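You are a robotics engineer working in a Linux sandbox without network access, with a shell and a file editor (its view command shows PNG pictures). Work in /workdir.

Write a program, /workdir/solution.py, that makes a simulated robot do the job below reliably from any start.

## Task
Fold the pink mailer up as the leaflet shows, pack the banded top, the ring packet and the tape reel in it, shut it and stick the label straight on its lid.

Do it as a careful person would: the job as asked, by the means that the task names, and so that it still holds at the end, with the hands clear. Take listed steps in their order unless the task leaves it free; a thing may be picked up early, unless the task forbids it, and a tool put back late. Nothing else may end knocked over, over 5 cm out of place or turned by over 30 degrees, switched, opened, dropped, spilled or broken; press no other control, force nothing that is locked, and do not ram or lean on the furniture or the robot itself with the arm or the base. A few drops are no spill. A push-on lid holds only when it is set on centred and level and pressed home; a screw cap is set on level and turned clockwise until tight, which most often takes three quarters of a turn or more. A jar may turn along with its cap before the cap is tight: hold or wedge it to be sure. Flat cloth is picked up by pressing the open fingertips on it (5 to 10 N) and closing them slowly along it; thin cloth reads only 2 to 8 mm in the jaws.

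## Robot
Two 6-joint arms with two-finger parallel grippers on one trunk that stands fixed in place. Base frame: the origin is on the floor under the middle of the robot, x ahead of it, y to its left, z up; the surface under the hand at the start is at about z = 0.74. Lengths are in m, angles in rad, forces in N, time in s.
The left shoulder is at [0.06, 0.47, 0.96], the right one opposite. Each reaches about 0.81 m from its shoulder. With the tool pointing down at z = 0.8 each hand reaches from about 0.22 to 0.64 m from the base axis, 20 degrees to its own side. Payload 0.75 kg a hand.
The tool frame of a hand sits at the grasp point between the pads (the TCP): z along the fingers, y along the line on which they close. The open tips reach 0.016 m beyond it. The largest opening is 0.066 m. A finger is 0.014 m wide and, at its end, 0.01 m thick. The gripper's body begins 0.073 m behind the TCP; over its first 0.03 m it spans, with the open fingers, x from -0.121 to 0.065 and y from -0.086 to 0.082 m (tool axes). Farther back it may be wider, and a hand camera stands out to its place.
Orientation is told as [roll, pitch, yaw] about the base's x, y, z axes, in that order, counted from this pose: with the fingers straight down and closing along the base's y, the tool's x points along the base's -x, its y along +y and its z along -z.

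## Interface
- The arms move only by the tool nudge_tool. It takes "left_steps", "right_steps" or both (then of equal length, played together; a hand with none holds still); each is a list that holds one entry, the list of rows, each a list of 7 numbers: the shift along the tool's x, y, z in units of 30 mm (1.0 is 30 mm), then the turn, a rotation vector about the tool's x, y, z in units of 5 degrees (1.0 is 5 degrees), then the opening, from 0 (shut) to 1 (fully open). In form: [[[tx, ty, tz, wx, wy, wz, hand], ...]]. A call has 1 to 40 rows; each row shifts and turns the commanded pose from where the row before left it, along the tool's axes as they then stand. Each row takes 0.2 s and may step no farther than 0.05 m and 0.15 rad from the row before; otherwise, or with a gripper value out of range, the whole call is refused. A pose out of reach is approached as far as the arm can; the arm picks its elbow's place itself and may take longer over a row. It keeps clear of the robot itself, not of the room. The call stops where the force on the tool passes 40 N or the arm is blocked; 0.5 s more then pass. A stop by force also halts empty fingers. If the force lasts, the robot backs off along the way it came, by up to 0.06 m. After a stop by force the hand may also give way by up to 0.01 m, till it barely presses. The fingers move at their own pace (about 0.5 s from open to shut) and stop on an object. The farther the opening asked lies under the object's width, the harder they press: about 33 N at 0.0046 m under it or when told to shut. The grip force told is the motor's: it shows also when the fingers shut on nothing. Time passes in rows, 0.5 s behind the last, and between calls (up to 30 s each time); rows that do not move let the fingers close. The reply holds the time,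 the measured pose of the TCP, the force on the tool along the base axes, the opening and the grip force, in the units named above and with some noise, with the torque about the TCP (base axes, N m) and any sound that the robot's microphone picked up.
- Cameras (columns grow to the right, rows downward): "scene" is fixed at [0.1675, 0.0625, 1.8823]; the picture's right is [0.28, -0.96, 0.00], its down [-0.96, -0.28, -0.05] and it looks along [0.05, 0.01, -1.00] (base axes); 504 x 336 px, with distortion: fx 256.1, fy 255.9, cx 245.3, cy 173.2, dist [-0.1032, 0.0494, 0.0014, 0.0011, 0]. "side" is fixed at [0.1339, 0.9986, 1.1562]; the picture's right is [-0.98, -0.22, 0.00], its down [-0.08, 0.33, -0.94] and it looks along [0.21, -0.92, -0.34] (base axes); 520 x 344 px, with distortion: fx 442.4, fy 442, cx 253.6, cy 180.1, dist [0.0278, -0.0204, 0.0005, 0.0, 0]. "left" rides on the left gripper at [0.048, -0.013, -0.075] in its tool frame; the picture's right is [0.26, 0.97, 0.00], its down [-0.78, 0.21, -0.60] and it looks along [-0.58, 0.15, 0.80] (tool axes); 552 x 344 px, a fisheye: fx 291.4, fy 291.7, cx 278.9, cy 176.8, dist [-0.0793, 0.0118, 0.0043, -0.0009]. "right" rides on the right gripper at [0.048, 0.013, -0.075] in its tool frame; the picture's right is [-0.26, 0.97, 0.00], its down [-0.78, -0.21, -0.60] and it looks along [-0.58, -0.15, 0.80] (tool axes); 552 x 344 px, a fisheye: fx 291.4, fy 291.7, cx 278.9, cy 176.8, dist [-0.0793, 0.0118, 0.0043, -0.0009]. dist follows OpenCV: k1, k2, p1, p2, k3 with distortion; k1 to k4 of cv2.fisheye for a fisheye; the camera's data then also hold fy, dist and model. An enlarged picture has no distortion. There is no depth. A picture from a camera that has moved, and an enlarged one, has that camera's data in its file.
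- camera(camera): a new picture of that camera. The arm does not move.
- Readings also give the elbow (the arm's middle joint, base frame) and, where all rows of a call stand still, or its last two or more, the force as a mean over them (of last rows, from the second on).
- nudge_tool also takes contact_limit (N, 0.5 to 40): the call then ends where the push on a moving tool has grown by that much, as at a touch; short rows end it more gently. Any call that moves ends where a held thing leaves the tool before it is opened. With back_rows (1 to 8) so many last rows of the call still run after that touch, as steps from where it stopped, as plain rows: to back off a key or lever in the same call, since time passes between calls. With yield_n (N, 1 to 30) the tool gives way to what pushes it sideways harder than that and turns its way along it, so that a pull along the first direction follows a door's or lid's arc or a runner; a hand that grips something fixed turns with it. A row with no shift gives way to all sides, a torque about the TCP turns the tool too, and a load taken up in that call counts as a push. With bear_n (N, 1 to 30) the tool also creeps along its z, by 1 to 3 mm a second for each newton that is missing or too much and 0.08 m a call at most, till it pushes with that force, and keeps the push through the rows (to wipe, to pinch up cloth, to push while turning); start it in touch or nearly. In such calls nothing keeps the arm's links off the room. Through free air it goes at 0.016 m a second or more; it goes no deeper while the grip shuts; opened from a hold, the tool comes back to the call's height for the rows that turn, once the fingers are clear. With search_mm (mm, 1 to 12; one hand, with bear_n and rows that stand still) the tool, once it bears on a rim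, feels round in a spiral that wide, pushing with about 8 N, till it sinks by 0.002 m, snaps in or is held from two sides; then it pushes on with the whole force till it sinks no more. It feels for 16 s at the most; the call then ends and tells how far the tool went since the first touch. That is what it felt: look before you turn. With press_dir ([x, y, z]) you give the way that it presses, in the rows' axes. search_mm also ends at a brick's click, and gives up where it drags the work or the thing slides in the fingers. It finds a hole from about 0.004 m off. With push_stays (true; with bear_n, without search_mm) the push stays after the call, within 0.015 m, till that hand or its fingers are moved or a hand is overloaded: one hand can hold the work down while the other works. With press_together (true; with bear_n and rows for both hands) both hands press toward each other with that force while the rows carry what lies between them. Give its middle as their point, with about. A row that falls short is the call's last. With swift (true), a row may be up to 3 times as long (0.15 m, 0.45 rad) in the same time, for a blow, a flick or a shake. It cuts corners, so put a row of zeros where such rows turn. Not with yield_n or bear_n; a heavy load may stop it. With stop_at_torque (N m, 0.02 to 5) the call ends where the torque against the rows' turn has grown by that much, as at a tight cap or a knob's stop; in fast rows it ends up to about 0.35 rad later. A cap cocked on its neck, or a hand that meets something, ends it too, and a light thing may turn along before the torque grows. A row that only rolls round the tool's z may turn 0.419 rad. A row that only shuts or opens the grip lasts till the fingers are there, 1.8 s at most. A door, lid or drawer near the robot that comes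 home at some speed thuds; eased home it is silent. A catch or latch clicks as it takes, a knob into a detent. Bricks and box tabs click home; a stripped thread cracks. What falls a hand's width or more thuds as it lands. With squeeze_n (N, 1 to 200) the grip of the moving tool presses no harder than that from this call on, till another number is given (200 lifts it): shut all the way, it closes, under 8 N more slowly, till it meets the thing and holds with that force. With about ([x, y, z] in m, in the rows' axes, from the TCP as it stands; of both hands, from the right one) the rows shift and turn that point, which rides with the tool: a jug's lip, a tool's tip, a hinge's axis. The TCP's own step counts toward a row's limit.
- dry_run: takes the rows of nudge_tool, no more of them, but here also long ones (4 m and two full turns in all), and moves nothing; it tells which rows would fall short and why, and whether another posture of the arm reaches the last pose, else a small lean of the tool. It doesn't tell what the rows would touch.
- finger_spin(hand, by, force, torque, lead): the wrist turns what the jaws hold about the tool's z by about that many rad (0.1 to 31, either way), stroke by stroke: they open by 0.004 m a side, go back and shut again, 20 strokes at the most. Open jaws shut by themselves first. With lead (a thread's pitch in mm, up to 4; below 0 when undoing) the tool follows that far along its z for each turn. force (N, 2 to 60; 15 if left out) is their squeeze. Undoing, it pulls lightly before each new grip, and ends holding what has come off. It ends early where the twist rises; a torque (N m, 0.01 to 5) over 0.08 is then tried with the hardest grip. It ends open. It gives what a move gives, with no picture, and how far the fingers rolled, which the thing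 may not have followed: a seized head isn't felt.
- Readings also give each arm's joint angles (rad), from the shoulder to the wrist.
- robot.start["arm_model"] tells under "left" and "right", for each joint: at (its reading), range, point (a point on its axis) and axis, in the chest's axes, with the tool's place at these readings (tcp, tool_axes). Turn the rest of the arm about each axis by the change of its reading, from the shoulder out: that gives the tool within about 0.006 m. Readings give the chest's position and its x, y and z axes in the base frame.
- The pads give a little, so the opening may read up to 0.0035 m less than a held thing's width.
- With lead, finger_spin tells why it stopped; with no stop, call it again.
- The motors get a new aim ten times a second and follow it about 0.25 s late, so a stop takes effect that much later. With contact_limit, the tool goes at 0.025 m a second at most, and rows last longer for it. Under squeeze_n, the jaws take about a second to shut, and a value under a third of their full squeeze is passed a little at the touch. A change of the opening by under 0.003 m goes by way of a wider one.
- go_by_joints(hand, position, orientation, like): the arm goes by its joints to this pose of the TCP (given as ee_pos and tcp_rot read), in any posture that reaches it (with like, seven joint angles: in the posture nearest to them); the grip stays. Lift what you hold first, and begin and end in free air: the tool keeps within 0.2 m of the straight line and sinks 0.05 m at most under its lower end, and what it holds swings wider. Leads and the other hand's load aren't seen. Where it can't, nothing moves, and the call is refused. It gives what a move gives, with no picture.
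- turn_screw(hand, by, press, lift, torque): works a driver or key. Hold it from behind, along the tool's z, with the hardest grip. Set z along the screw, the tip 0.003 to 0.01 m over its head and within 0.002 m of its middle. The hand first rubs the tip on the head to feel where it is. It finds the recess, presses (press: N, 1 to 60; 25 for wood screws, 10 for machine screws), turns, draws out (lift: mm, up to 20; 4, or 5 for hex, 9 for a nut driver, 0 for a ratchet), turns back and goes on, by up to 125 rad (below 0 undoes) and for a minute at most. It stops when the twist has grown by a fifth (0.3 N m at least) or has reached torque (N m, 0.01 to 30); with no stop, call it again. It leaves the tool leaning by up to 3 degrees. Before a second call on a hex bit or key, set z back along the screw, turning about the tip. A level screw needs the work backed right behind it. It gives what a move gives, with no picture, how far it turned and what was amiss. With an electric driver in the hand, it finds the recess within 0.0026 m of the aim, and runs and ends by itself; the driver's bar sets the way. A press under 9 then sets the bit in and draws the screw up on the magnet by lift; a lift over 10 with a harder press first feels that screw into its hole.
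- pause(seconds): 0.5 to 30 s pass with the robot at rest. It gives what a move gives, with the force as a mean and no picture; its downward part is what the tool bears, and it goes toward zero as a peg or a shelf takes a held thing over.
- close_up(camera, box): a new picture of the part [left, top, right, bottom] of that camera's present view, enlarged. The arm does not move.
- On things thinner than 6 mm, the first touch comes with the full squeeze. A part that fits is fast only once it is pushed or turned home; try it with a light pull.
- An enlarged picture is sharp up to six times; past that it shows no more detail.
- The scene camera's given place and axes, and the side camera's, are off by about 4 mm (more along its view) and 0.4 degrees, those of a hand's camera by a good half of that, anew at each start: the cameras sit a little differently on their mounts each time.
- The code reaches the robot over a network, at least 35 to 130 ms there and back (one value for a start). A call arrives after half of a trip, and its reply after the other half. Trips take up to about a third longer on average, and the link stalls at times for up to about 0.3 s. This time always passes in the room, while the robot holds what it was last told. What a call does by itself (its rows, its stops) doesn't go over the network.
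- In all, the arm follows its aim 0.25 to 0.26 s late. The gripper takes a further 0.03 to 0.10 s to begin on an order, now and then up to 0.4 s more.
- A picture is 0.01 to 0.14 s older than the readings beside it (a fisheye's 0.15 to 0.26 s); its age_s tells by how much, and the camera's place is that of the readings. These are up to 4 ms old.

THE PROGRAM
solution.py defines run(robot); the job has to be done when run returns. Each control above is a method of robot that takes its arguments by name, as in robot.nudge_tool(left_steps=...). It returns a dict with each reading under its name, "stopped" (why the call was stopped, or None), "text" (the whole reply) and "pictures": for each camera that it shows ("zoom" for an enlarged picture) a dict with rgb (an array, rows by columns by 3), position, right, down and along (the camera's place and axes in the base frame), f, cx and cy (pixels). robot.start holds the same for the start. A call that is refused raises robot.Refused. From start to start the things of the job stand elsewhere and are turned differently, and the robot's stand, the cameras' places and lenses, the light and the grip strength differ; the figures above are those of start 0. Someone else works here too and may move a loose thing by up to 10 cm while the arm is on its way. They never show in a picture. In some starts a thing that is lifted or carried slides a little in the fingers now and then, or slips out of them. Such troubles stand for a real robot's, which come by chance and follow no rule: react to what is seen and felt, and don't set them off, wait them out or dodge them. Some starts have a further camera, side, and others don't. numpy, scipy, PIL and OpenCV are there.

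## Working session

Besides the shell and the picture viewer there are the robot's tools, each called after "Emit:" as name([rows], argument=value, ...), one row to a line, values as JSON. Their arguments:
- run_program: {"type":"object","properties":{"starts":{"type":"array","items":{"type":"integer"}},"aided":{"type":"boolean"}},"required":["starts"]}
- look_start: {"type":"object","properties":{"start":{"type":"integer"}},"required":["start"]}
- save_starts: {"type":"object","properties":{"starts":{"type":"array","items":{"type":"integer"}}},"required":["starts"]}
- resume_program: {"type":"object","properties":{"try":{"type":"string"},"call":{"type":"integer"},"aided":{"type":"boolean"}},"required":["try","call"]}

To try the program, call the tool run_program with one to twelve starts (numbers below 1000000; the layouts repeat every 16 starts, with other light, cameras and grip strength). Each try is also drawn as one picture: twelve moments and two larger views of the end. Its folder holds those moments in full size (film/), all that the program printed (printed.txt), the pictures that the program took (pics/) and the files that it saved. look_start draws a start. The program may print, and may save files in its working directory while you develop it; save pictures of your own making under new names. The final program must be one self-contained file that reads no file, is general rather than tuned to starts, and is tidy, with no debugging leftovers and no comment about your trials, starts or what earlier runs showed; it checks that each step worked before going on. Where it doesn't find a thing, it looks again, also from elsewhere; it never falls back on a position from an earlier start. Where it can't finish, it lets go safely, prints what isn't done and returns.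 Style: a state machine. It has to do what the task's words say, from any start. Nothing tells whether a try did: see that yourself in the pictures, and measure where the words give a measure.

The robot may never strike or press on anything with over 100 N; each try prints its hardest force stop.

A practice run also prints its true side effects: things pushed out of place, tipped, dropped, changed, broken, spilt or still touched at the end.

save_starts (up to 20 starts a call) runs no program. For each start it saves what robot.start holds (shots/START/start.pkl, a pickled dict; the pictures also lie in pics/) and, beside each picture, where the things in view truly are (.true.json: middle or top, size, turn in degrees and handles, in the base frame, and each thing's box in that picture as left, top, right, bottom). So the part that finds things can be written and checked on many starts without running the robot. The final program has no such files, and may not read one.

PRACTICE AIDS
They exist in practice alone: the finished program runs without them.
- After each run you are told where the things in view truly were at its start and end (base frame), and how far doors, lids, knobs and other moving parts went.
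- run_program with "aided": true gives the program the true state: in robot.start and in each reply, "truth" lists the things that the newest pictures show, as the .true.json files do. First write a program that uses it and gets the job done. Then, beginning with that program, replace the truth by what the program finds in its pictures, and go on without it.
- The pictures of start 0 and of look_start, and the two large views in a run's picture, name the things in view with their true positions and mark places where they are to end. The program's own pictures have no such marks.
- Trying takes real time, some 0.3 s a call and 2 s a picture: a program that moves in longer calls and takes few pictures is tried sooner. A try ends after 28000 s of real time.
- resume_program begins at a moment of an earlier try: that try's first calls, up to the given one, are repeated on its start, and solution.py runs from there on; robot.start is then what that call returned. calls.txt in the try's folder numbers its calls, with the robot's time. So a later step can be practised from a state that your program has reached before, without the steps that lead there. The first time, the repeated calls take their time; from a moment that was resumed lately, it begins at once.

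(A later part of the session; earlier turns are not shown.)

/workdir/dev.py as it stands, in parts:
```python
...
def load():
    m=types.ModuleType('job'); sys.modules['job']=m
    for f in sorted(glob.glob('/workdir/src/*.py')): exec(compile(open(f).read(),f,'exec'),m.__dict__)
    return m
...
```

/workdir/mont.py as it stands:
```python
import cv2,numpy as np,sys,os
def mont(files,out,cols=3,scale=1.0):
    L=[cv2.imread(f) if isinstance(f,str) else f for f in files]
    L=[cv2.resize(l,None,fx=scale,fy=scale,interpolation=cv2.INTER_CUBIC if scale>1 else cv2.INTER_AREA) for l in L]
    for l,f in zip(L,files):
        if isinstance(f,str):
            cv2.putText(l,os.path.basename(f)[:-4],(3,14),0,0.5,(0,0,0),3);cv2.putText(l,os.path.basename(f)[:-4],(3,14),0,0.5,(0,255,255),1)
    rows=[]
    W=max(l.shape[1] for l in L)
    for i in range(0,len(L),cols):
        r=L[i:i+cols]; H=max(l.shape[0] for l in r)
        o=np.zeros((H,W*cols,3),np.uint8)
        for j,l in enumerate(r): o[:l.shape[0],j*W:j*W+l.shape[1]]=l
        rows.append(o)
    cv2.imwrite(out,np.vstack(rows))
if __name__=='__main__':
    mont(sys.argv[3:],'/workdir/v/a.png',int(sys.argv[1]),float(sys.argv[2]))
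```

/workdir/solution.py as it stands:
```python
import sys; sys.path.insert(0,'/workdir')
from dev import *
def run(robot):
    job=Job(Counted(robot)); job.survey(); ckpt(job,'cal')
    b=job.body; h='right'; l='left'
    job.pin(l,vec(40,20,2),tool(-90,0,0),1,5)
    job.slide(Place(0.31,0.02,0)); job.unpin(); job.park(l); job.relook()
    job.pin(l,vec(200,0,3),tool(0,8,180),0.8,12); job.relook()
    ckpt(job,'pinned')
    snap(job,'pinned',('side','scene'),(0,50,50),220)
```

View /workdir/v/a.png

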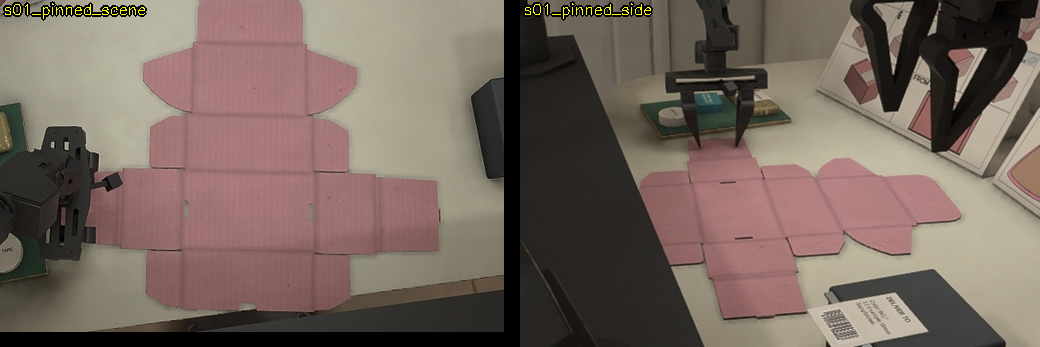

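```bash
cd /workdir; ls; wc -l src/*.py dev.py solution.py; cat src/a_base.py
```

```text
__pycache__
an1.py
an2.py
an3.py
an4.py
an5.py
an6.py
an7.py
an8.py
cal.pkl
dev.py
kin.py
lay.py
mont.py
pics
rect0.py
runs
sh.py
shots
solution.py
src
start0
v
vis.py
  267 src/a_base.py
  220 src/b_move.py
  156 src/c_job.py
   60 dev.py
   10 solution.py
  713 total
import cv2
import numpy as np
from scipy.ndimage import map_coordinates
from scipy.optimize import least_squares
from scipy.spatial.transform import Rotation

MM = 0.001
TABLE = 0.74
HANDS = ("left", "right")
SIGN = {"left": -1, "right": 1}
EX, EY, EZ = np.eye(3)
DOWN = np.diag([-1.0, 1.0, -1.0])


class Trouble(Exception):
    """A step that could not be done."""


def vec(*x):
    return np.array(x, float)


def unit(v):
    v = np.asarray(v, float)
    return v / (np.linalg.norm(v, axis=-1, keepdims=True) + 1e-12)


def turn(v):
    return Rotation.from_rotvec(v).as_matrix()


def turn_of(R):
    return Rotation.from_matrix(R).as_rotvec()


def rot_y(a):
    c, s = np.cos(a), np.sin(a)
    return np.array([[c, 0, s], [0, 1, 0], [-s, 0, c]])


def rot_z(a):
    c, s = np.cos(a), np.sin(a)
    return np.array([[c, -s, 0], [s, c, 0], [0, 0, 1]])


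def wrap(a, period=2 * np.pi):
    return (a + period / 2) % period - period / 2


def sind(a):
    return np.sin(np.radians(a))


def cosd(a):
    return np.cos(np.radians(a))


# ---------------------------------------------------------------- arms

class Arm:
    """Kinematics of one arm, with its joints' offsets, sag and friction. Poses are those of the fingertips."""

    UPPER = vec(0.05955, 0, 0.3)
    FOREARM, TO_TCP, TO_TIP = 0.3, 0.1997, 0.2157
    LOW = vec(-3.05, -1.81, 0.04, -3.05, -1.83, -3.05)
    HIGH = vec(3.05, 1.22, 3.10, 3.05, 2.19, 3.05)
    STIFFNESS = vec(80, 265, 340, 30, 90, 30)
    PLAY = vec(2.5, 0, 0, 3, 3.5, 3.3) * 1e-3

    def __init__(self, hand, start):
        self.hand, self.side = hand, SIGN[hand]
        self.shoulder = np.array(start["chest position"]) + vec(0.06, -0.47 * self.side, 0)
        self.mirror = vec(self.side, 1, 1, self.side, 1, self.side)
        self.offset = np.zeros(6)
        self.mount = np.zeros(6)
        self.lag = np.array([[0, 3.7, 3.3, 12, 7, 0], [0, 0.7, -0.2, 12, 7, 0]]) * 1e-3
        self.lag_samples = np.ones((2, 6))
        self.bias = np.zeros(6)
        self.lean = np.zeros(6)
        self.travel = np.zeros(6)
        self.force = np.zeros(3)
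        self.grip = 1.0
        self.read(start)
        self.aim = self.q.copy()
        self.command = self.q.copy()

    def read(self, reply):
        self.reading = np.delete(reply[self.hand + "_joint angles"], 2)
        self.width = reply[self.hand + "_width"]
        self.load = np.array(reply[self.hand + "_force"])

    @property
    def q(self):
        return self.reading + self.offset

    def chain(self, q, length=TO_TIP):
        q = q * self.mirror
        R0 = rot_z(q[0])
        R1 = R0 @ rot_y(q[1])
        elbow = self.shoulder + R1 @ self.UPPER
        R2 = R1 @ rot_y(q[2])
        wrist = elbow + R2[:, 2] * self.FOREARM
        R3 = R2 @ rot_z(q[3])
        R = R3 @ rot_y(q[4]) @ rot_z(q[5])
        points = np.array([self.shoulder, self.shoulder, elbow, wrist, wrist, wrist])
        axes = np.array([EZ, R0[:, 1], R0[:, 1], R2[:, 2], R3[:, 1], R[:, 2]]) * self.mirror[:, None]
        return wrist + R[:, 2] * length, R, points, axes

    def pose(self, q=None):
        return self.chain(self.q if q is None else q)[:2]

    def solve(self, p, R, near):
        """Joint angles for a pose, in the posture nearest to `near`; None if there are none."""
        w = p - R[:, 2] * self.TO_TIP - self.shoulder
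        upper, d = np.linalg.norm(self.UPPER), np.linalg.norm(w)
        if not 0.1 < d < upper + self.FOREARM - 1e-4:
            return None
        crook = np.arctan2(self.UPPER[0], self.UPPER[2])
        bend = np.arccos((d * d - upper ** 2 - self.FOREARM ** 2) / (2 * upper * self.FOREARM))
        lift = np.arctan2(self.FOREARM * np.sin(bend), upper + self.FOREARM * np.cos(bend))
        q0, q1, q2 = np.arctan2(w[1], w[0]), np.arctan2(np.hypot(w[0], w[1]), w[2]) - lift - crook, bend + crook
        W = (rot_z(q0) @ rot_y(q1 + q2)).T @ R
        q3, q4, q5 = np.arctan2(W[1, 2], W[0, 2]), np.arccos(np.clip(W[2, 2], -1, 1)), np.arctan2(W[2, 1], -W[2, 0])
        both = [vec(q0, q1, q2, q3, q4, q5) * self.mirror,
                vec(q0, q1, q2, wrap(q3 + np.pi), -q4, wrap(q5 + np.pi)) * self.mirror]
        q = min(both, key=lambda x: np.abs(x - near).sum())
        return q if (q > self.LOW).all() and (q < self.HIGH).all() else None

    def weight(self, q):
        """The torques that gravity puts on the joints."""
        p, R, points, axes = self.chain(q)
        masses = ((0.8, (points[1] + points[2]) / 2, 1), (0.7, (points[2] + 2 * points[3]) / 3, 2),
                  (0.3, points[3], 3), (0.9, p - 0.126 * R[:, 2] - 0.01 * R[:, 0], 5))
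        torque = np.zeros(6)
        for mass, centre, last in masses:
            torque[:last + 1] += (np.cross(centre - points, -9.81 * mass * EZ) * axes).sum(1)[:last + 1]
        return torque

    def trail(self, q, lean):
        """How far the joints rest from their command, having last moved in the directions `lean`."""
        return self.weight(q) * (self.lag[0] * (1 - lean) + self.lag[1] * (1 + lean)) / 2 - self.PLAY * lean

    def learn(self):
        """Refine the shoulder's and the elbow's friction from a move that has just ended in free air."""
        for j in (1, 2):
            if abs(self.travel[j]) > 0.015:
                k = int(self.travel[j] > 0)
                self.lag_samples[k, j] += 1
                seen = (self.reading[j] - self.command[j]) / self.weight(self.q)[j]
                self.lag[k, j] += (seen - self.lag[k, j]) / min(self.lag_samples[k, j], 8)

    def row_to(self, q, grip, force):
        """The row that brings the joints to q and pushes with `force`, with sag and friction allowed for."""
        step = q - self.aim
        self.lean = np.clip(self.lean + step / 0.002, -1, 1)
        self.travel = np.where(self.travel * step < 0, 0, self.travel) + step
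        p, _, points, axes = self.chain(q)
        push = (np.cross(p - points, force) * axes).sum(1) / self.STIFFNESS
        command = q - self.offset - self.trail(q, self.lean) - self.bias + push
        p0, R0 = self.chain(self.command, self.TO_TCP)[:2]
        p1, R1 = self.chain(command, self.TO_TCP)[:2]
        self.aim, self.command, self.grip, self.force = q, command, grip, force
        return [*(R0.T @ (p1 - p0) / 0.03), *(np.degrees(turn_of(R0.T @ R1)) / 5), float(grip)]


# ---------------------------------------------------------------- pictures

class View:
    """A picture with the place of its camera."""

    def __init__(self, picture):
        self.data = {k: v for k, v in picture.items() if k != "rgb"}
        self.rgb = picture["rgb"]
        u, _, vt = np.linalg.svd(np.array([picture["right"], picture["down"], picture["along"]]).T)
        self.R, self.t = u @ vt, np.array(picture["position"])
        self.told = self.R, self.t
        smooth = cv2.GaussianBlur(self.rgb.astype(np.float32), (0, 0), 0.7)
        self.light = smooth.mean(2)
        self.pink = (smooth[..., 0] - smooth[..., 1]) / (self.light + 20)

    def project(self, P, R=None, t=None):
        X = (np.asarray(P) - (self.t if t is None else t)) @ (self.R if R is None else R)
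        d, k = self.data, self.data.get("dist")
        if d.get("model") == "fisheye":
            r = np.hypot(X[..., 0], X[..., 1]) + 1e-12
            a = np.minimum(np.arctan2(r, X[..., 2]), 1.4)
            s = a * (1 + k[0] * a ** 2 + k[1] * a ** 4 + k[2] * a ** 6 + k[3] * a ** 8) / r
            x, y = X[..., 0] * s, X[..., 1] * s
        else:
            z = np.maximum(X[..., 2], 1e-3)
            x, y = X[..., 0] / z, X[..., 1] / z
            if d.get("model") == "radial":
                r2 = x * x + y * y
                s = 1 + k[0] * r2 + k[1] * r2 ** 2 + k[4] * r2 ** 3
                x, y = (x * s + 2 * k[2] * x * y + k[3] * (r2 + 2 * x * x),
                        y * s + k[2] * (r2 + 2 * y * y) + 2 * k[3] * x * y)
        return np.stack([d["f"] * x + d["cx"], d.get("fy", d["f"]) * y + d["cy"]], -1)

    def inside(self, q, margin=2):
        h, w = self.light.shape
        return (q[..., 0] > margin) & (q[..., 0] < w - 1 - margin) & (q[..., 1] > margin) & (q[..., 1] < h - 1 - margin)

    @staticmethod
    def sample(image, q):
        return map_coordinates(image, [q[..., 1], q[..., 0]], order=1, mode="nearest")

    def pink_edges(self, q, normal, reach):
        """For each pixel q: how far along its normal the pink ends, and whether it does."""
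        s, k = np.arange(-reach - 2.5, reach + 2.51, 0.5), 5
        xy = q[:, None] + normal[:, None] * s[None, :, None]
        pink, light = self.sample(self.pink, xy), self.sample(self.light, xy)
        drop = (pink[:, :-2 * k] - pink[:, 2 * k:]) * (light[:, 2 * k:] > 70) * (light[:, :-2 * k] > 60)
        first, rows = np.argmax(drop - 0.0005 * np.abs(s[k:-k]), 1), np.arange(len(q))
        step = (pink * (light + 20))[rows[:, None], first[:, None] + np.arange(2 * k + 1)]
        share = np.clip((step - step[:, -1:]) / (step[:, :1] - step[:, -1:] + 1e-6), 0, 1).sum(1)
        return s[first] + 0.5 * (share - 0.5), self.inside(xy).all(1) & (drop[rows, first] > 0.1)

    def match_outline(self, P, N, reach):
        """Which points P of a flat outline with normals N show as an edge, with the edge's pixels and normals."""
        q = self.project(P)
        along = self.project(P + np.cross(N, EZ) * MM) - q
        normal = unit(np.stack([along[:, 1], -along[:, 0]], 1))
        normal *= np.sign((normal * (self.project(P + N * MM) - q)).sum(1))[:, None]
        shift, seen = self.pink_edges(q, normal, reach)
        seen &= (P - self.t) @ self.R[:, 2] > 0.03
        return seen, (q + normal * shift[:, None])[seen], normal[seen]


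# ---------------------------------------------------------------- the flat blank
# The mailer's frame: u to its right, v to its back, w up, in mm from the middle of the floor's underside.

CARD = 2.7
BLANK_HALF = [
    [(0, -110.6), (5.6, -112.2), (9.5, -115.8), (11, -121.3), (80, -121.3)],
    [(81, -119.4), (99.2, -118.1), (124, -103.8), (124, -55.8), (120, -51.5)],
    [(125, -50.4), (156.3, -50.4)], [(157, -46.3), (232.8, -43), (232.8, -11)],
    [(232.8, 11), (232.8, 43), (157, 46.3)], [(156.3, 50.4), (125, 50.4)],
    [(120, 52), (124, 56.5), (124, 104), (99.4, 118.5), (82, 119.6)],
    [(76, 125), (82, 125.7), (93, 129.3), (103.4, 134.7), (113.8, 142), (125, 152.4), (135.2, 164.2), (135.2, 187),
     (73, 210)],
    [(67, 219), (67, 262), (65.3, 269.8), (60.5, 277), (53.5, 281.6), (45.5, 283.3), (0, 283.3)]]


def blank_outline(step=4):
    P, N = [], []
    for line in BLANK_HALF:
        for a, b in zip(np.array(line), np.array(line[1:])):
            n, d = max(1, int(np.linalg.norm(b - a) / step)), unit(b - a)
            for t in (np.arange(n) + 0.5) / n:
                u, v = a + (b - a) * t
                P += [(u, v, CARD), (-u, v, CARD)]
                N += [(d[1], -d[0], 0), (-d[1], -d[0], 0)]
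    return np.array(P), np.array(N)


class Place:
    """Where the mailer stands: the middle of its floor, and its turn from square to the robot."""

    def __init__(self, x, y, yaw):
        self.x = vec(x, y, yaw)
        self.origin, self.R = vec(x, y, TABLE), rot_z(yaw - np.pi / 2)

    def at(self, P):
        return np.asarray(P, float) * MM @ self.R.T + self.origin

    def local(self, P):
        return (np.asarray(P) - self.origin) @ self.R / MM
```

```bash
cd /workdir; cat src/b_move.py
```

```text
# ---------------------------------------------------------------- moving and looking

def tool(azimuth, tilt, spin=0):
    """Tool axes in the mailer's frame, for a right hand. The hand leans by `tilt` degrees toward `azimuth`
    (0 is right, -90 the front); with no spin the fingers close level and the camera is underneath."""
    return rot_z(np.radians(azimuth)) @ rot_y(np.radians(tilt)) @ np.diag([1.0, -1, -1]) @ rot_z(np.radians(spin))


class Way:
    """A waypoint of the fingertips in the base frame. What is left out stays as it was."""

    def __init__(self, p=None, R=None, grip=None, force=None, speed=0.08, rows=1):
        self.p, self.R, self.grip, self.force, self.speed, self.rows = p, R, grip, force, speed, rows


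class Body:
    """Both arms and the cameras."""

    def __init__(self, robot):
        self.robot = robot
        self.arms = {h: Arm(h, robot.start) for h in HANDS}
        self.scene = View(robot.start["pictures"]["scene"])
        self.scene_error = np.zeros(6)
        self.reply = robot.start
        self.heard = ""

    def call(self, name, **arguments):
        reply = getattr(self.robot, name)(**arguments)
        if "left_joint angles" in reply:
            self.reply = reply
            for arm in self.arms.values():
                arm.read(reply)
        return reply

    def jump(self, hand, p, R, like=None):
        """Go through free air by the joints. This also ties the commanded pose to a known one."""
        arm = self.arms[hand]
        q = arm.solve(p, R, vec(1, 0.5, 1.5, 0, 1, 0) if like is None else like)
        if q is None:
            raise Trouble("the %s hand cannot reach a pose it needs" % hand)
        command = q - arm.offset - arm.trail(q, 0)
        tcp, axes = arm.chain(command, arm.TO_TCP)[:2]
        self.call("go_by_joints", hand=hand, position=tcp.tolist(), like=np.insert(command, 2, 0).tolist(),
                  orientation=Rotation.from_matrix(axes @ DOWN).as_euler("xyz").tolist())
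        arm.command, arm.aim, arm.force, arm.bias, arm.travel = command, arm.q, np.zeros(3), np.zeros(6), np.zeros(6)
        arm.lean = np.clip((q - arm.q) / (arm.trail(q, 0) - arm.trail(q, 1)), -1, 1)

    def leg(self, arm, state, way):
        """A function giving (p, R, grip, force) part of the way to a waypoint, and how many rows it needs."""
        q, grip0, force0 = state
        p0, R0 = arm.pose(q)
        p1, R1 = p0 if way.p is None else way.p, R0 if way.R is None else way.R
        grip1, force1 = grip0 if way.grip is None else way.grip, force0 if way.force is None else way.force
        twist = turn_of(R0.T @ R1)
        rows = max(way.rows, np.linalg.norm(p1 - p0) / (0.2 * way.speed), np.linalg.norm(twist) / 0.09,
                   np.linalg.norm(force1 - force0) / 4)
        return (lambda t: (p0 + (p1 - p0) * t, R0 @ turn(twist * t), grip0 + (grip1 - grip0) * t,
                           force0 + (force1 - force0) * t)), int(np.ceil(rows - 1e-6))

    def plan(self, ways):
        """Joint angles, grips and forces, row by row, for lists of waypoints that the hands pass together."""
        state = {h: (self.arms[h].aim, self.arms[h].grip, self.arms[h].force) for h in ways}
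        steps = {h: [] for h in ways}
        for i in range(max(map(len, ways.values()))):
            legs = {h: self.leg(self.arms[h], state[h], w[i] if i < len(w) else Way()) for h, w in ways.items()}
            n = max(rows for _, rows in legs.values())
            for h, (part, _) in legs.items():
                for t in np.arange(1, n + 1) / n:
                    p, R, grip, force = part(t)
                    q = self.arms[h].solve(p, R, state[h][0])
                    if q is None or np.abs(q - state[h][0]).max() > 0.5:
                        raise Trouble("the %s hand cannot follow its path at waypoint %d" % (h, i))
                    state[h] = (q, grip, force)
                    steps[h].append(state[h])
        return steps

    def move(self, ways, free=False, **options):
        """Pass the waypoints. `free` says that the hands end touching nothing."""
        steps = self.plan(ways)
        for h in steps:
            self.arms[h].travel = np.zeros(6)
            if free:
                self.arms[h].bias = np.zeros(6)
        for first in range(0, max(map(len, steps.values())), 40):
            rows = {h + "_steps": [[self.arms[h].row_to(*s) for s in steps[h][first:first + 40]]] for h in steps}
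            reply = self.call("nudge_tool", **rows, **options)
            if reply["stopped"]:
                raise Trouble("a move was stopped: %s" % reply["stopped"])
        for h in steps if free else ():
            self.arms[h].learn()

    def error(self, hand):
        """How far the fingertips are from where they were sent."""
        arm = self.arms[hand]
        return arm.pose()[0] - arm.pose(arm.aim)[0]

    def settle(self, *hands, within=1.5 * MM):
        """Work off what friction has left of the last move. Only for hands that touch nothing."""
        for _ in range(3):
            off = [h for h in hands if np.linalg.norm(self.error(h)) > within]
            if not off:
                return
            rows = {}
            for h in off:
                arm = self.arms[h]
                goal, miss = arm.aim, arm.q - arm.aim
                sliding = (miss * arm.lean < 0) & (np.abs(arm.lean) > 0.9)
                arm.bias += 0.5 * miss * sliding
                arm.aim = goal + miss * (np.abs(miss) > 0.0008)
                rows[h + "_steps"] = [[arm.row_to(goal, arm.grip, arm.force)]]
            self.call("nudge_tool", **rows)

    def picture(self, camera, box=None):
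        if box is None:
            view = View(self.call("camera", camera=camera)["pictures"][camera])
        else:
            view = View(self.call("close_up", camera=camera, box=[int(round(x)) for x in box])["pictures"]["zoom"])
        view.camera = camera
        view.reading = self.arms[camera].reading if camera in self.arms else None
        self.correct(view)
        return view

    def correct(self, view):
        """Put the camera of a view where it truly was."""
        R, t = view.told
        if view.camera in self.arms:
            arm = self.arms[view.camera]
            view.R, view.t = hand_camera(arm, view, arm.offset, arm.mount)
        elif view.camera == "scene":
            view.R, view.t = turn(self.scene_error[:3]) @ R, t + self.scene_error[3:]

    def from_above(self, points, margin=0.02):
        """An enlarged scene picture that holds these points."""
        q = self.scene.project(points)
        pad = margin * self.scene.data["f"] / np.linalg.norm(np.mean(points, 0) - self.scene.t)
        h, w = self.scene.light.shape
        low, high = np.maximum(q.min(0) - pad, 0), np.minimum(q.max(0) + pad, [w, h])
        return self.picture("scene", [*low, *high])


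def hand_camera(arm, view, offset, mount):
    p0, R0 = arm.pose(view.reading)
    p1, R1 = arm.pose(view.reading + offset)
    return R1 @ turn(mount[:3]) @ R0.T @ view.told[0], p1 + R1 @ (R0.T @ (view.told[1] - p0) + mount[3:])


def find_blank(view):
    """The place of the flat blank, by laying its shape over the pink of a picture in all turns."""
    cell = 0.004
    xs, ys = np.arange(-0.1, 0.85, cell), np.arange(-0.6, 0.6, cell)
    q = view.project(np.stack(np.meshgrid(xs, ys, [TABLE + CARD * MM], indexing="ij"), -1)[:, :, 0])
    pink = view.sample(view.pink, q)
    bright = view.inside(q) & (view.sample(view.light, q) > 75)
    level = np.median(pink[bright]) + 0.1
    score = np.where(bright, np.where(pink > level, 1.0, -1.0), 0).astype(np.float32)
    half = np.array([p for line in BLANK_HALF for p in line])
    shape = np.r_[half, half[::-1] * [-1, 1]]
    best = (-np.inf,)
    for yaw in np.radians(np.arange(-70, 71, 2)):
        pattern = np.zeros((161, 161), np.float32)
        corners = np.c_[shape, np.zeros(len(shape))] @ rot_z(yaw - np.pi / 2).T * MM / cell + 80
        cv2.fillPoly(pattern, [np.round(corners[:, 1::-1]).astype(np.int32)], 1)
        fit = cv2.filter2D(score, -1, pattern, borderType=cv2.BORDER_CONSTANT) / pattern.sum()
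        i, j = np.unravel_index(fit.argmax(), fit.shape)
        best = max(best, (fit[i, j], xs[i], ys[j], yaw))
    return fit_blank(view, Place(*best[1:])) if best[0] > 0.5 else None


def fit_blank(view, place, reaches=(10, 5, 3)):
    P, N = blank_outline()
    for reach in reaches:
        seen, edge, normal = view.match_outline(place.at(P), N @ place.R.T, reach)
        if seen.sum() < 60:
            return None
        fit = least_squares(lambda x: ((view.project(Place(*x).at(P[seen])) - edge) * normal).sum(1), place.x,
                            loss="cauchy", f_scale=reach / 8, x_scale=0.01)
        place = Place(*fit.x)
    return place


def locate_camera(view, place):
    """Move a view's camera to where the flat blank says it is; gives the weight matrix of that pose, or None."""
    P, N = blank_outline()
    P, N = place.at(P), N @ place.R.T
    for reach in (36, 24, 14, 8, 5, 4):
        seen, edge, normal = view.match_outline(P, N, reach)
        if seen.sum() < 40:
            return None

        def misfit(x):
            q = view.project(P[seen], turn(x[:3]) @ view.R, view.t + x[3:])
            return np.r_[((q - edge) * normal).sum(1), x[:3] * 3, x[3:] * 30]

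        fit = least_squares(misfit, np.zeros(6), loss="soft_l1" if reach > 10 else "cauchy", f_scale=reach / 10,
                            x_scale=0.01)
        view.R, view.t = turn(fit.x[:3]) @ view.R, view.t + fit.x[3:]
    if (np.abs(fit.fun[:-6]) < 0.5).sum() < max(90, 0.75 * seen.sum()):
        return None
    spread = np.linalg.inv(fit.jac.T @ fit.jac) * 0.36 + np.diag([0.001 ** 2] * 3 + [0.0003 ** 2] * 3)
    return np.linalg.cholesky(np.linalg.inv(spread)).T


def calibrate(body, place, views):
    """Fit the joints' offsets, the cameras' mounts and the blank's place to located hand pictures."""
    def misfit(x):
        true, out = Place(*(place.x + x[24:])), []
        spin = true.R @ place.R.T
        for view, weight in views:
            own = x[:12] if view.camera == "left" else x[12:24]
            R, t = hand_camera(body.arms[view.camera], view, own[:6], own[6:])
            out += list(weight @ np.r_[turn_of(spin @ view.R @ R.T), true.at(place.local(view.t)) - t])
        return np.r_[out, x / np.r_[np.tile([0.015, 0.006, 0.008, 0.04, 0.04, 0.04] + [0.003] * 6, 2), [0.01] * 3]]

    fit = least_squares(misfit, np.zeros(27), loss="soft_l1", x_scale=0.01)
    for arm, own in zip(body.arms.values(), (fit.x[:12], fit.x[12:24])):
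        arm.aim = arm.aim + own[:6] - arm.offset
        arm.offset, arm.mount = own[:6], own[6:]
    return Place(*(place.x + fit.x[24:])), np.sqrt(np.mean(fit.fun[:-27] ** 2))
```

```bash
cd /workdir; cat src/c_job.py dev.py solution.py sh.py
```

```text
# ---------------------------------------------------------------- the job

def other(hand):
    return "left" if hand == "right" else "right"


class Job:
    def __init__(self, robot):
        self.body = Body(robot)
        self.arms = self.body.arms
        self.place = None
        self.anchor = None

    # -- poses in the mailer's frame, written for the right hand; the left hand's are their mirror images

    def way(self, hand, p=None, R=None, force=None, place=None, **rest):
        place = place or self.place
        mirror = np.diag([SIGN[hand], 1.0, 1.0])
        return Way(None if p is None else place.at(mirror @ p),
                   None if R is None else place.R @ mirror @ R @ np.diag([1.0, SIGN[hand], 1.0]),
                   force=None if force is None else place.R @ mirror @ force, **rest)

    def tip(self, hand):
        return self.place.local(self.arms[hand].pose()[0]) * [SIGN[hand], 1, 1]

    def go(self, hand, *ways, free=False, **options):
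        self.body.move({hand: [self.way(hand, **w) for w in ways]}, free, **options)

    def fly(self, hand, p, R, like=None):
        way = self.way(hand, p, R)
        self.body.jump(hand, way.p, way.R, like)

    def park(self, hand):
        self.body.jump(hand, vec(0.30, -0.42 * SIGN[hand], 1.03), DOWN)

    # -- finding and calibrating

    def limber(self):
        """Move both hands up, down, out and in through free air, to learn their joints' friction."""
        def pose(hand, x, y, z):
            return [Way(vec(x, -y * SIGN[hand], z), DOWN, speed=0.1)]

        for point in ((0.36, 0.26, 0.93), (0.36, 0.26, 0.96), (0.40, 0.21, 0.96), (0.40, 0.21, 0.92), (0.36, 0.26, 0.94),
                      (0.39, 0.22, 0.92), (0.39, 0.22, 0.96), (0.35, 0.27, 0.96), (0.35, 0.27, 0.92), (0.30, 0.42, 1.03)):
            self.body.move({hand: pose(hand, *point) for hand in HANDS}, free=True)

    def survey(self):
        body = self.body
        for hand in HANDS:
            self.park(hand)
        self.limber()
        rough = find_blank(body.picture("scene"))
        if rough is None:
            raise Trouble("the flat mailer was not found")
        above = body.from_above(rough.at(blank_outline()[0]))
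        self.place = fit_blank(above, rough)
        views = []
        square = Place(self.place.x[0], self.place.x[1], 0)
        for hand in HANDS:
            for k, (u, v, w, azimuth, tilt, spin) in enumerate((
                    (80, -10, 150, -60, 20, 30), (40, 60, 110, -80, 35, 0), (50, -30, 80, -10, 40, 20), (90, 40, 100, 20, 30, 80),
                    (110, 0, 140, -30, 10, -30), (70, -20, 90, -70, 30, -70), (30, 30, 130, -30, 35, -20))):
                way = self.way(hand, vec(u, v, w), tool(azimuth, tilt, spin), place=square, speed=0.12)
                try:
                    if k == 0:
                        body.jump(hand, way.p, way.R)
                    body.move({hand: [way, Way(rows=2)]}, free=True)
                except Trouble as e:
                    print(hand, k, e)
                    continue
                view = body.picture(hand)
                weight = locate_camera(view, self.place)
                if weight is not None:
                    views.append((view, weight))
            self.park(hand)
        self.place, rms = calibrate(body, self.place, views)
        print("calibrated", len(views), round(rms, 2), self.place.x, [np.round(a.lag[:, 1:3].ravel() * 1000, 1) for a in self.arms.values()])
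        P, N = blank_outline()
        P, N = self.place.at(P), N @ self.place.R.T
        for reach in (14, 6, 3):
            seen, edge, normal = above.match_outline(P, N, reach)
            fit = least_squares(lambda x: np.r_[((above.project(P[seen], turn(x[:3]) @ above.told[0], above.told[1] + x[3:]) - edge) * normal).sum(1), x / 0.005],
                                body.scene_error, loss="soft_l1", f_scale=0.5, x_scale=0.01)
            body.scene_error = fit.x
            body.correct(above)
        body.scene.camera = "scene"
        body.correct(body.scene)

    # -- holding the card down

    def pin(self, hand, p, R, grip, force):
        """Stand the fingertips on the flat card."""
        self.fly(hand, p + [0, 0, 90], R)
        self.go(hand, dict(p=p + [0, 0, 10], R=R, grip=grip), free=True)
        self.body.settle(hand)
        self.go(hand, dict(p=p, speed=0.02), dict(force=vec(0, 0, -force)))
        self.anchor = (hand, self.place, *self.arms[hand].pose())

    def follow(self):
        """The card has gone where the hand that pins it has."""
        hand, place, p0, R0 = self.anchor
        p1, R1 = self.arms[hand].pose()
        yaw = turn_of(R1 @ R0.T)[2]
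        self.place = Place(*(p1 + rot_z(yaw) @ (place.origin - p0))[:2], place.x[2] + yaw)

    def carried(self, goal):
        """The pose of the pinning hand that has the card at `goal`."""
        _, place, p0, R0 = self.anchor
        return goal.at(place.local(p0)), goal.R @ place.R.T @ R0

    def slide(self, goal, force=5):
        hand, aim = self.anchor[0], goal.x
        self.go(hand, dict(force=vec(0, 0, -force)))
        for attempt in range(4):
            stops = np.linspace(self.place.x, aim, 5)[1:] if attempt == 0 else [aim]
            self.body.move({hand: [Way(*self.carried(Place(*x)), speed=0.05) for x in stops]})
            self.follow()
            miss = goal.x - self.place.x
            print("  slide", np.round(miss * [1000, 1000, 57.3], 1))
            if np.abs(miss / [0.004, 0.004, 0.02]).max() < 1:
                break
            aim = aim + miss
        self.body.move({hand: [Way(*self.carried(self.place))]})
        self.follow()

    def unpin(self):
        hand = self.anchor[0]
        self.follow()
        self.body.move({hand: [Way(*self.carried(self.place), force=np.zeros(3))]})
        self.go(hand, dict(p=self.tip(hand) + [0, 0, 25], speed=0.04), dict(p=self.tip(hand) + [0, 0, 90]), free=True)
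        self.anchor = None

    def relook(self):
        place = fit_blank(self.body.from_above(self.place.at(blank_outline()[0])), self.place, (20, 10, 5, 3))
        print("  relook", np.round((place.x - self.place.x) * [1000, 1000, 57.3], 1))
        self.place = place
        if self.anchor:
            self.anchor = (self.anchor[0], place, *self.arms[self.anchor[0]].pose())

    def catch(self, hand, edge, outward, R, reach):
        """Stand a finger on the table just outside an edge, and slide the card against it."""
        p = edge + outward * (reach + 4)
        self.go(hand, dict(p=p + [0, 0, 9], R=R, grip=0), free=True)
        self.body.settle(hand)
        self.go(hand, dict(p=p - [0, 0, 1], speed=0.02), dict(force=vec(0, 0, -5)))
        stand = self.arms[hand].pose()[0]
        gap = (self.tip(hand) - edge) @ outward - reach
        toward = self.place.R @ (outward * [SIGN[hand], 1, 1])
        holder = self.anchor[0]
        p, axes = self.carried(self.place)
        self.body.move({holder: [Way(p + toward * (gap + 2) * MM, axes, force=self.arms[holder].force + 5 * toward, speed=0.02)]})
        self.follow()
        print("  catch: gap", round(gap, 1), "now", round((self.tip(hand) - edge) @ outward - reach, 1), self.tip(hand))
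        return self.tip(hand)
# development harness: loads src/*.py into one module, checkpoints, snapshots
import sys,types,glob,pickle,os,json
def load():
    m=types.ModuleType('job'); sys.modules['job']=m
    for f in sorted(glob.glob('/workdir/src/*.py')): exec(compile(open(f).read(),f,'exec'),m.__dict__)
    return m
J=load(); globals().update({k:v for k,v in J.__dict__.items() if not k.startswith('__')})
np.set_printoptions(precision=3,suppress=True,linewidth=200)
class Counted:
    def __init__(s,robot,n=0): s._r=robot; s.n=n; s.start=robot.start; s.Refused=robot.Refused; s.truth={}
    def __getattr__(s,k):
        f=getattr(s._r,k)
        def g(**a):
            s.n+=1
            r=f(**a)
            for t in r.get('truth',[]): s.truth[t['name']]=dict(t,n=s.n)
            for l in r['text'].split('\n'):
                if 'sound' in l or 'heard' in l or 'short' in l: print('  [%d] %s'%(s.n,l))
            if r['stopped']: print('  [%d] STOP'%s.n,r['stopped'])
            return r
        return g
def ckpt(job,name):
    r=job.body.robot; job.body.robot=None
    pickle.dump((r.n,job),open(f'ck_{name}.pkl','wb')); job.body.robot=r
    print(f'== checkpoint {name}: call {r.n}, t={job.body.reply["time_s"]}')
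def restore(robot,path):
    n,job=pickle.load(open(path,'rb')); job.body.robot=Counted(robot,n); return job
def find_ckpt(robot,name):
    # newest checkpoint of that name that matches the resumed state
    for f in sorted(glob.glob(f'/workdir/runs/*/ck_{name}.pkl'),key=os.path.getmtime,reverse=True):
        n,job=pickle.load(open(f,'rb'))
        d=np.array(job.body.reply['right_joint angles']+job.body.reply['left_joint angles'])-(robot.start['right_joint angles']+robot.start['left_joint angles'])
        if abs(job.body.reply['time_s']-robot.start['time_s'])<5 and np.abs(d).max()<0.06:
            job.body.robot=Counted(robot,n); print('restored',f,n); return job
    raise Exception('no checkpoint '+str(robot.start['time_s']))
SN=[0]
def snap(job,tag,cams=('side',),centre=(0,20,50),half=150,truth=True):
    b=job.body; SN[0]+=1
    for c in cams:
        if c=='side':
            if not hasattr(b,'side_view'): b.side_view=b.picture('side')
            v=b.side_view; P=job.place.at(centre); q=v.project(P); h=half*MM*v.data['f']/np.linalg.norm(P-v.t)
            v=b.picture('side',[max(0,q[0]-1.5*h),max(0,q[1]-h),min(519,q[0]+1.5*h),min(343,q[1]+h)])
        elif c=='scene': v=b.from_above(job.place.at(np.array(centre)+np.array([[1,1,0],[-1,1,0],[1,-1,0],[-1,-1,0]])*half*0.8))
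        else: v=b.picture(c)
        cv2.imwrite(f's{SN[0]:02d}_{tag}_{c}.png',v.rgb[:,:,::-1]); 
        vv=View.__new__(View); vv.__dict__={k:x for k,x in v.__dict__.items() if k not in('light','pink')}
        pickle.dump((vv,job.place.x,{h:(a.q,a.width) for h,a in job.arms.items()},dict(b.robot.truth),b.robot.n),open(f's{SN[0]:02d}_{tag}_{c}.pkl','wb'))
    state(job,f'{SN[0]:02d} {tag}',len(cams) if truth else 0)
def state(job,tag,k=0):
    b=job.body; T=b.robot.truth; s=''
    if k:
        for n,t in sorted(T.items()):
            if t['n']>b.robot.n-k and 'now' in t and abs(t['now'])>0.5: s+=' %s=%d'%(''.join(w[0] for w in n.split()[2:]).upper(),round(t['now']))
        m=T.get('pink mailer')
        if m and m['n']>b.robot.n-k: s+=' | box %s yaw %.1f tilt %s'%(np.round(job.place.local(m['centre'])).astype(int),m['yaw']+90-np.degrees(job.place.x[2]),m['tilt'])
    print(f'[{b.robot.n}] {tag}:',' '.join('%s%s e%s F%s w%.0f'%(h[0].upper(),np.round(job.place.local(a.pose()[0])).astype(int),np.round(b.error(h)@job.place.R/MM).astype(int),np.round(a.load@job.place.R).astype(int),a.width/MM) for h,a in job.arms.items() if a.pose()[0][2]<1.0).replace('  ',' ').replace('  ',' '),s)

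def tip(job,h,tag=''):
    a=job.arms[h]; print('   ',tag,h[0].upper(),np.round(job.place.local(a.pose()[0]),1),'dq',np.round((a.q-a.aim)*1000).astype(int),'F',np.round(a.load@job.place.R).astype(int))
import sys; sys.path.insert(0,'/workdir')
from dev import *
def run(robot):
    job=Job(Counted(robot)); job.survey(); ckpt(job,'cal')
    b=job.body; h='right'; l='left'
    job.pin(l,vec(40,20,2),tool(-90,0,0),1,5)
    job.slide(Place(0.31,0.02,0)); job.unpin(); job.park(l); job.relook()
    job.pin(l,vec(200,0,3),tool(0,8,180),0.8,12); job.relook()
    ckpt(job,'pinned')
    snap(job,'pinned',('side','scene'),(0,50,50),220)
# montage of the snapshots of the newest run:  sh.py cols scale [pattern] [run]
import sys,glob,os
from mont import mont
D=sys.argv[4] if len(sys.argv)>4 else max(glob.glob('/workdir/runs/*'),key=os.path.getmtime)
pat=sys.argv[3] if len(sys.argv)>3 else 's*'
F=sorted(sum([glob.glob(f'{D}/{p}.png') for p in pat.split(',')],[])); print(D,len(F))
mont(F,'/workdir/v/a.png',int(sys.argv[1]),float(sys.argv[2]))
```

View /workdir/start0/pics/000_scene.png

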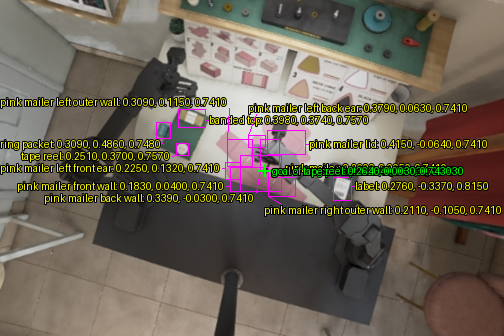

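```bash
cd /workdir; ls v runs | head -80; cat runs/020_start5/printed.txt; ls runs/020_start5 runs/020_start5/film; python -c "
import json
d=json.load(open('shots/5/pics/000_scene.true.json'))
for t in d: print(t)
" | head -50
```

```text
runs:
002_start5
003_start5
004_start5
005_start5
006_start12
006_start5
006_start9
007_start5
008_start5
009_start5
010_start5
011_start5
012_start5
013_start5
014_start5
015_start5
016_start5
017_start5
018_start5
019_start5
019_start9
020_start5

v:
a.png
all.png
b.png
blank.png
s0_left.png
s0_right.png
s0_scene.png
s0_side.png
left 2 the left hand cannot follow its path at waypoint 0
right 2 the right hand cannot follow its path at waypoint 0
calibrated 12 0.84 [ 0.34   0.042 -0.208] [array([3.8, 3.8, 0.3, 0.1]), array([ 3.5,  3.7,  0.1, -0.1])]
== checkpoint cal: call 42, t=55.6
  slide [-6.2 -4.  -0.6]
  slide [6.9 3.6 0.5]
  slide [-0.9 -0.8  0.5]
  relook [10.   8.9 -9.1]
  relook [ 0.3 -0.6 -0. ]
== checkpoint pinned: call 60, t=79.4
[63] 01 pinned: L[-201 1 4] e[0 1 1] F[-2 -4 23] w53  | box [-5 -7  2] yaw 0.7 tilt 0
runs/020_start5:
calls.txt
ck_cal.pkl
ck_pinned.pkl
film
film.png
pics
printed.txt
s01_pinned_scene.pkl
s01_pinned_scene.png
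s01_pinned_side.pkl
s01_pinned_side.png
solution.py

runs/020_start5/film:
00_0s.png
01_6s.png
02_18s.png
03_18s.png
04_24s.png
05_30s.png
06_45s.png
07_51s.png
08_58s.png
09_65s.png
10_76s.png
11_80s.png
time_s
things
```

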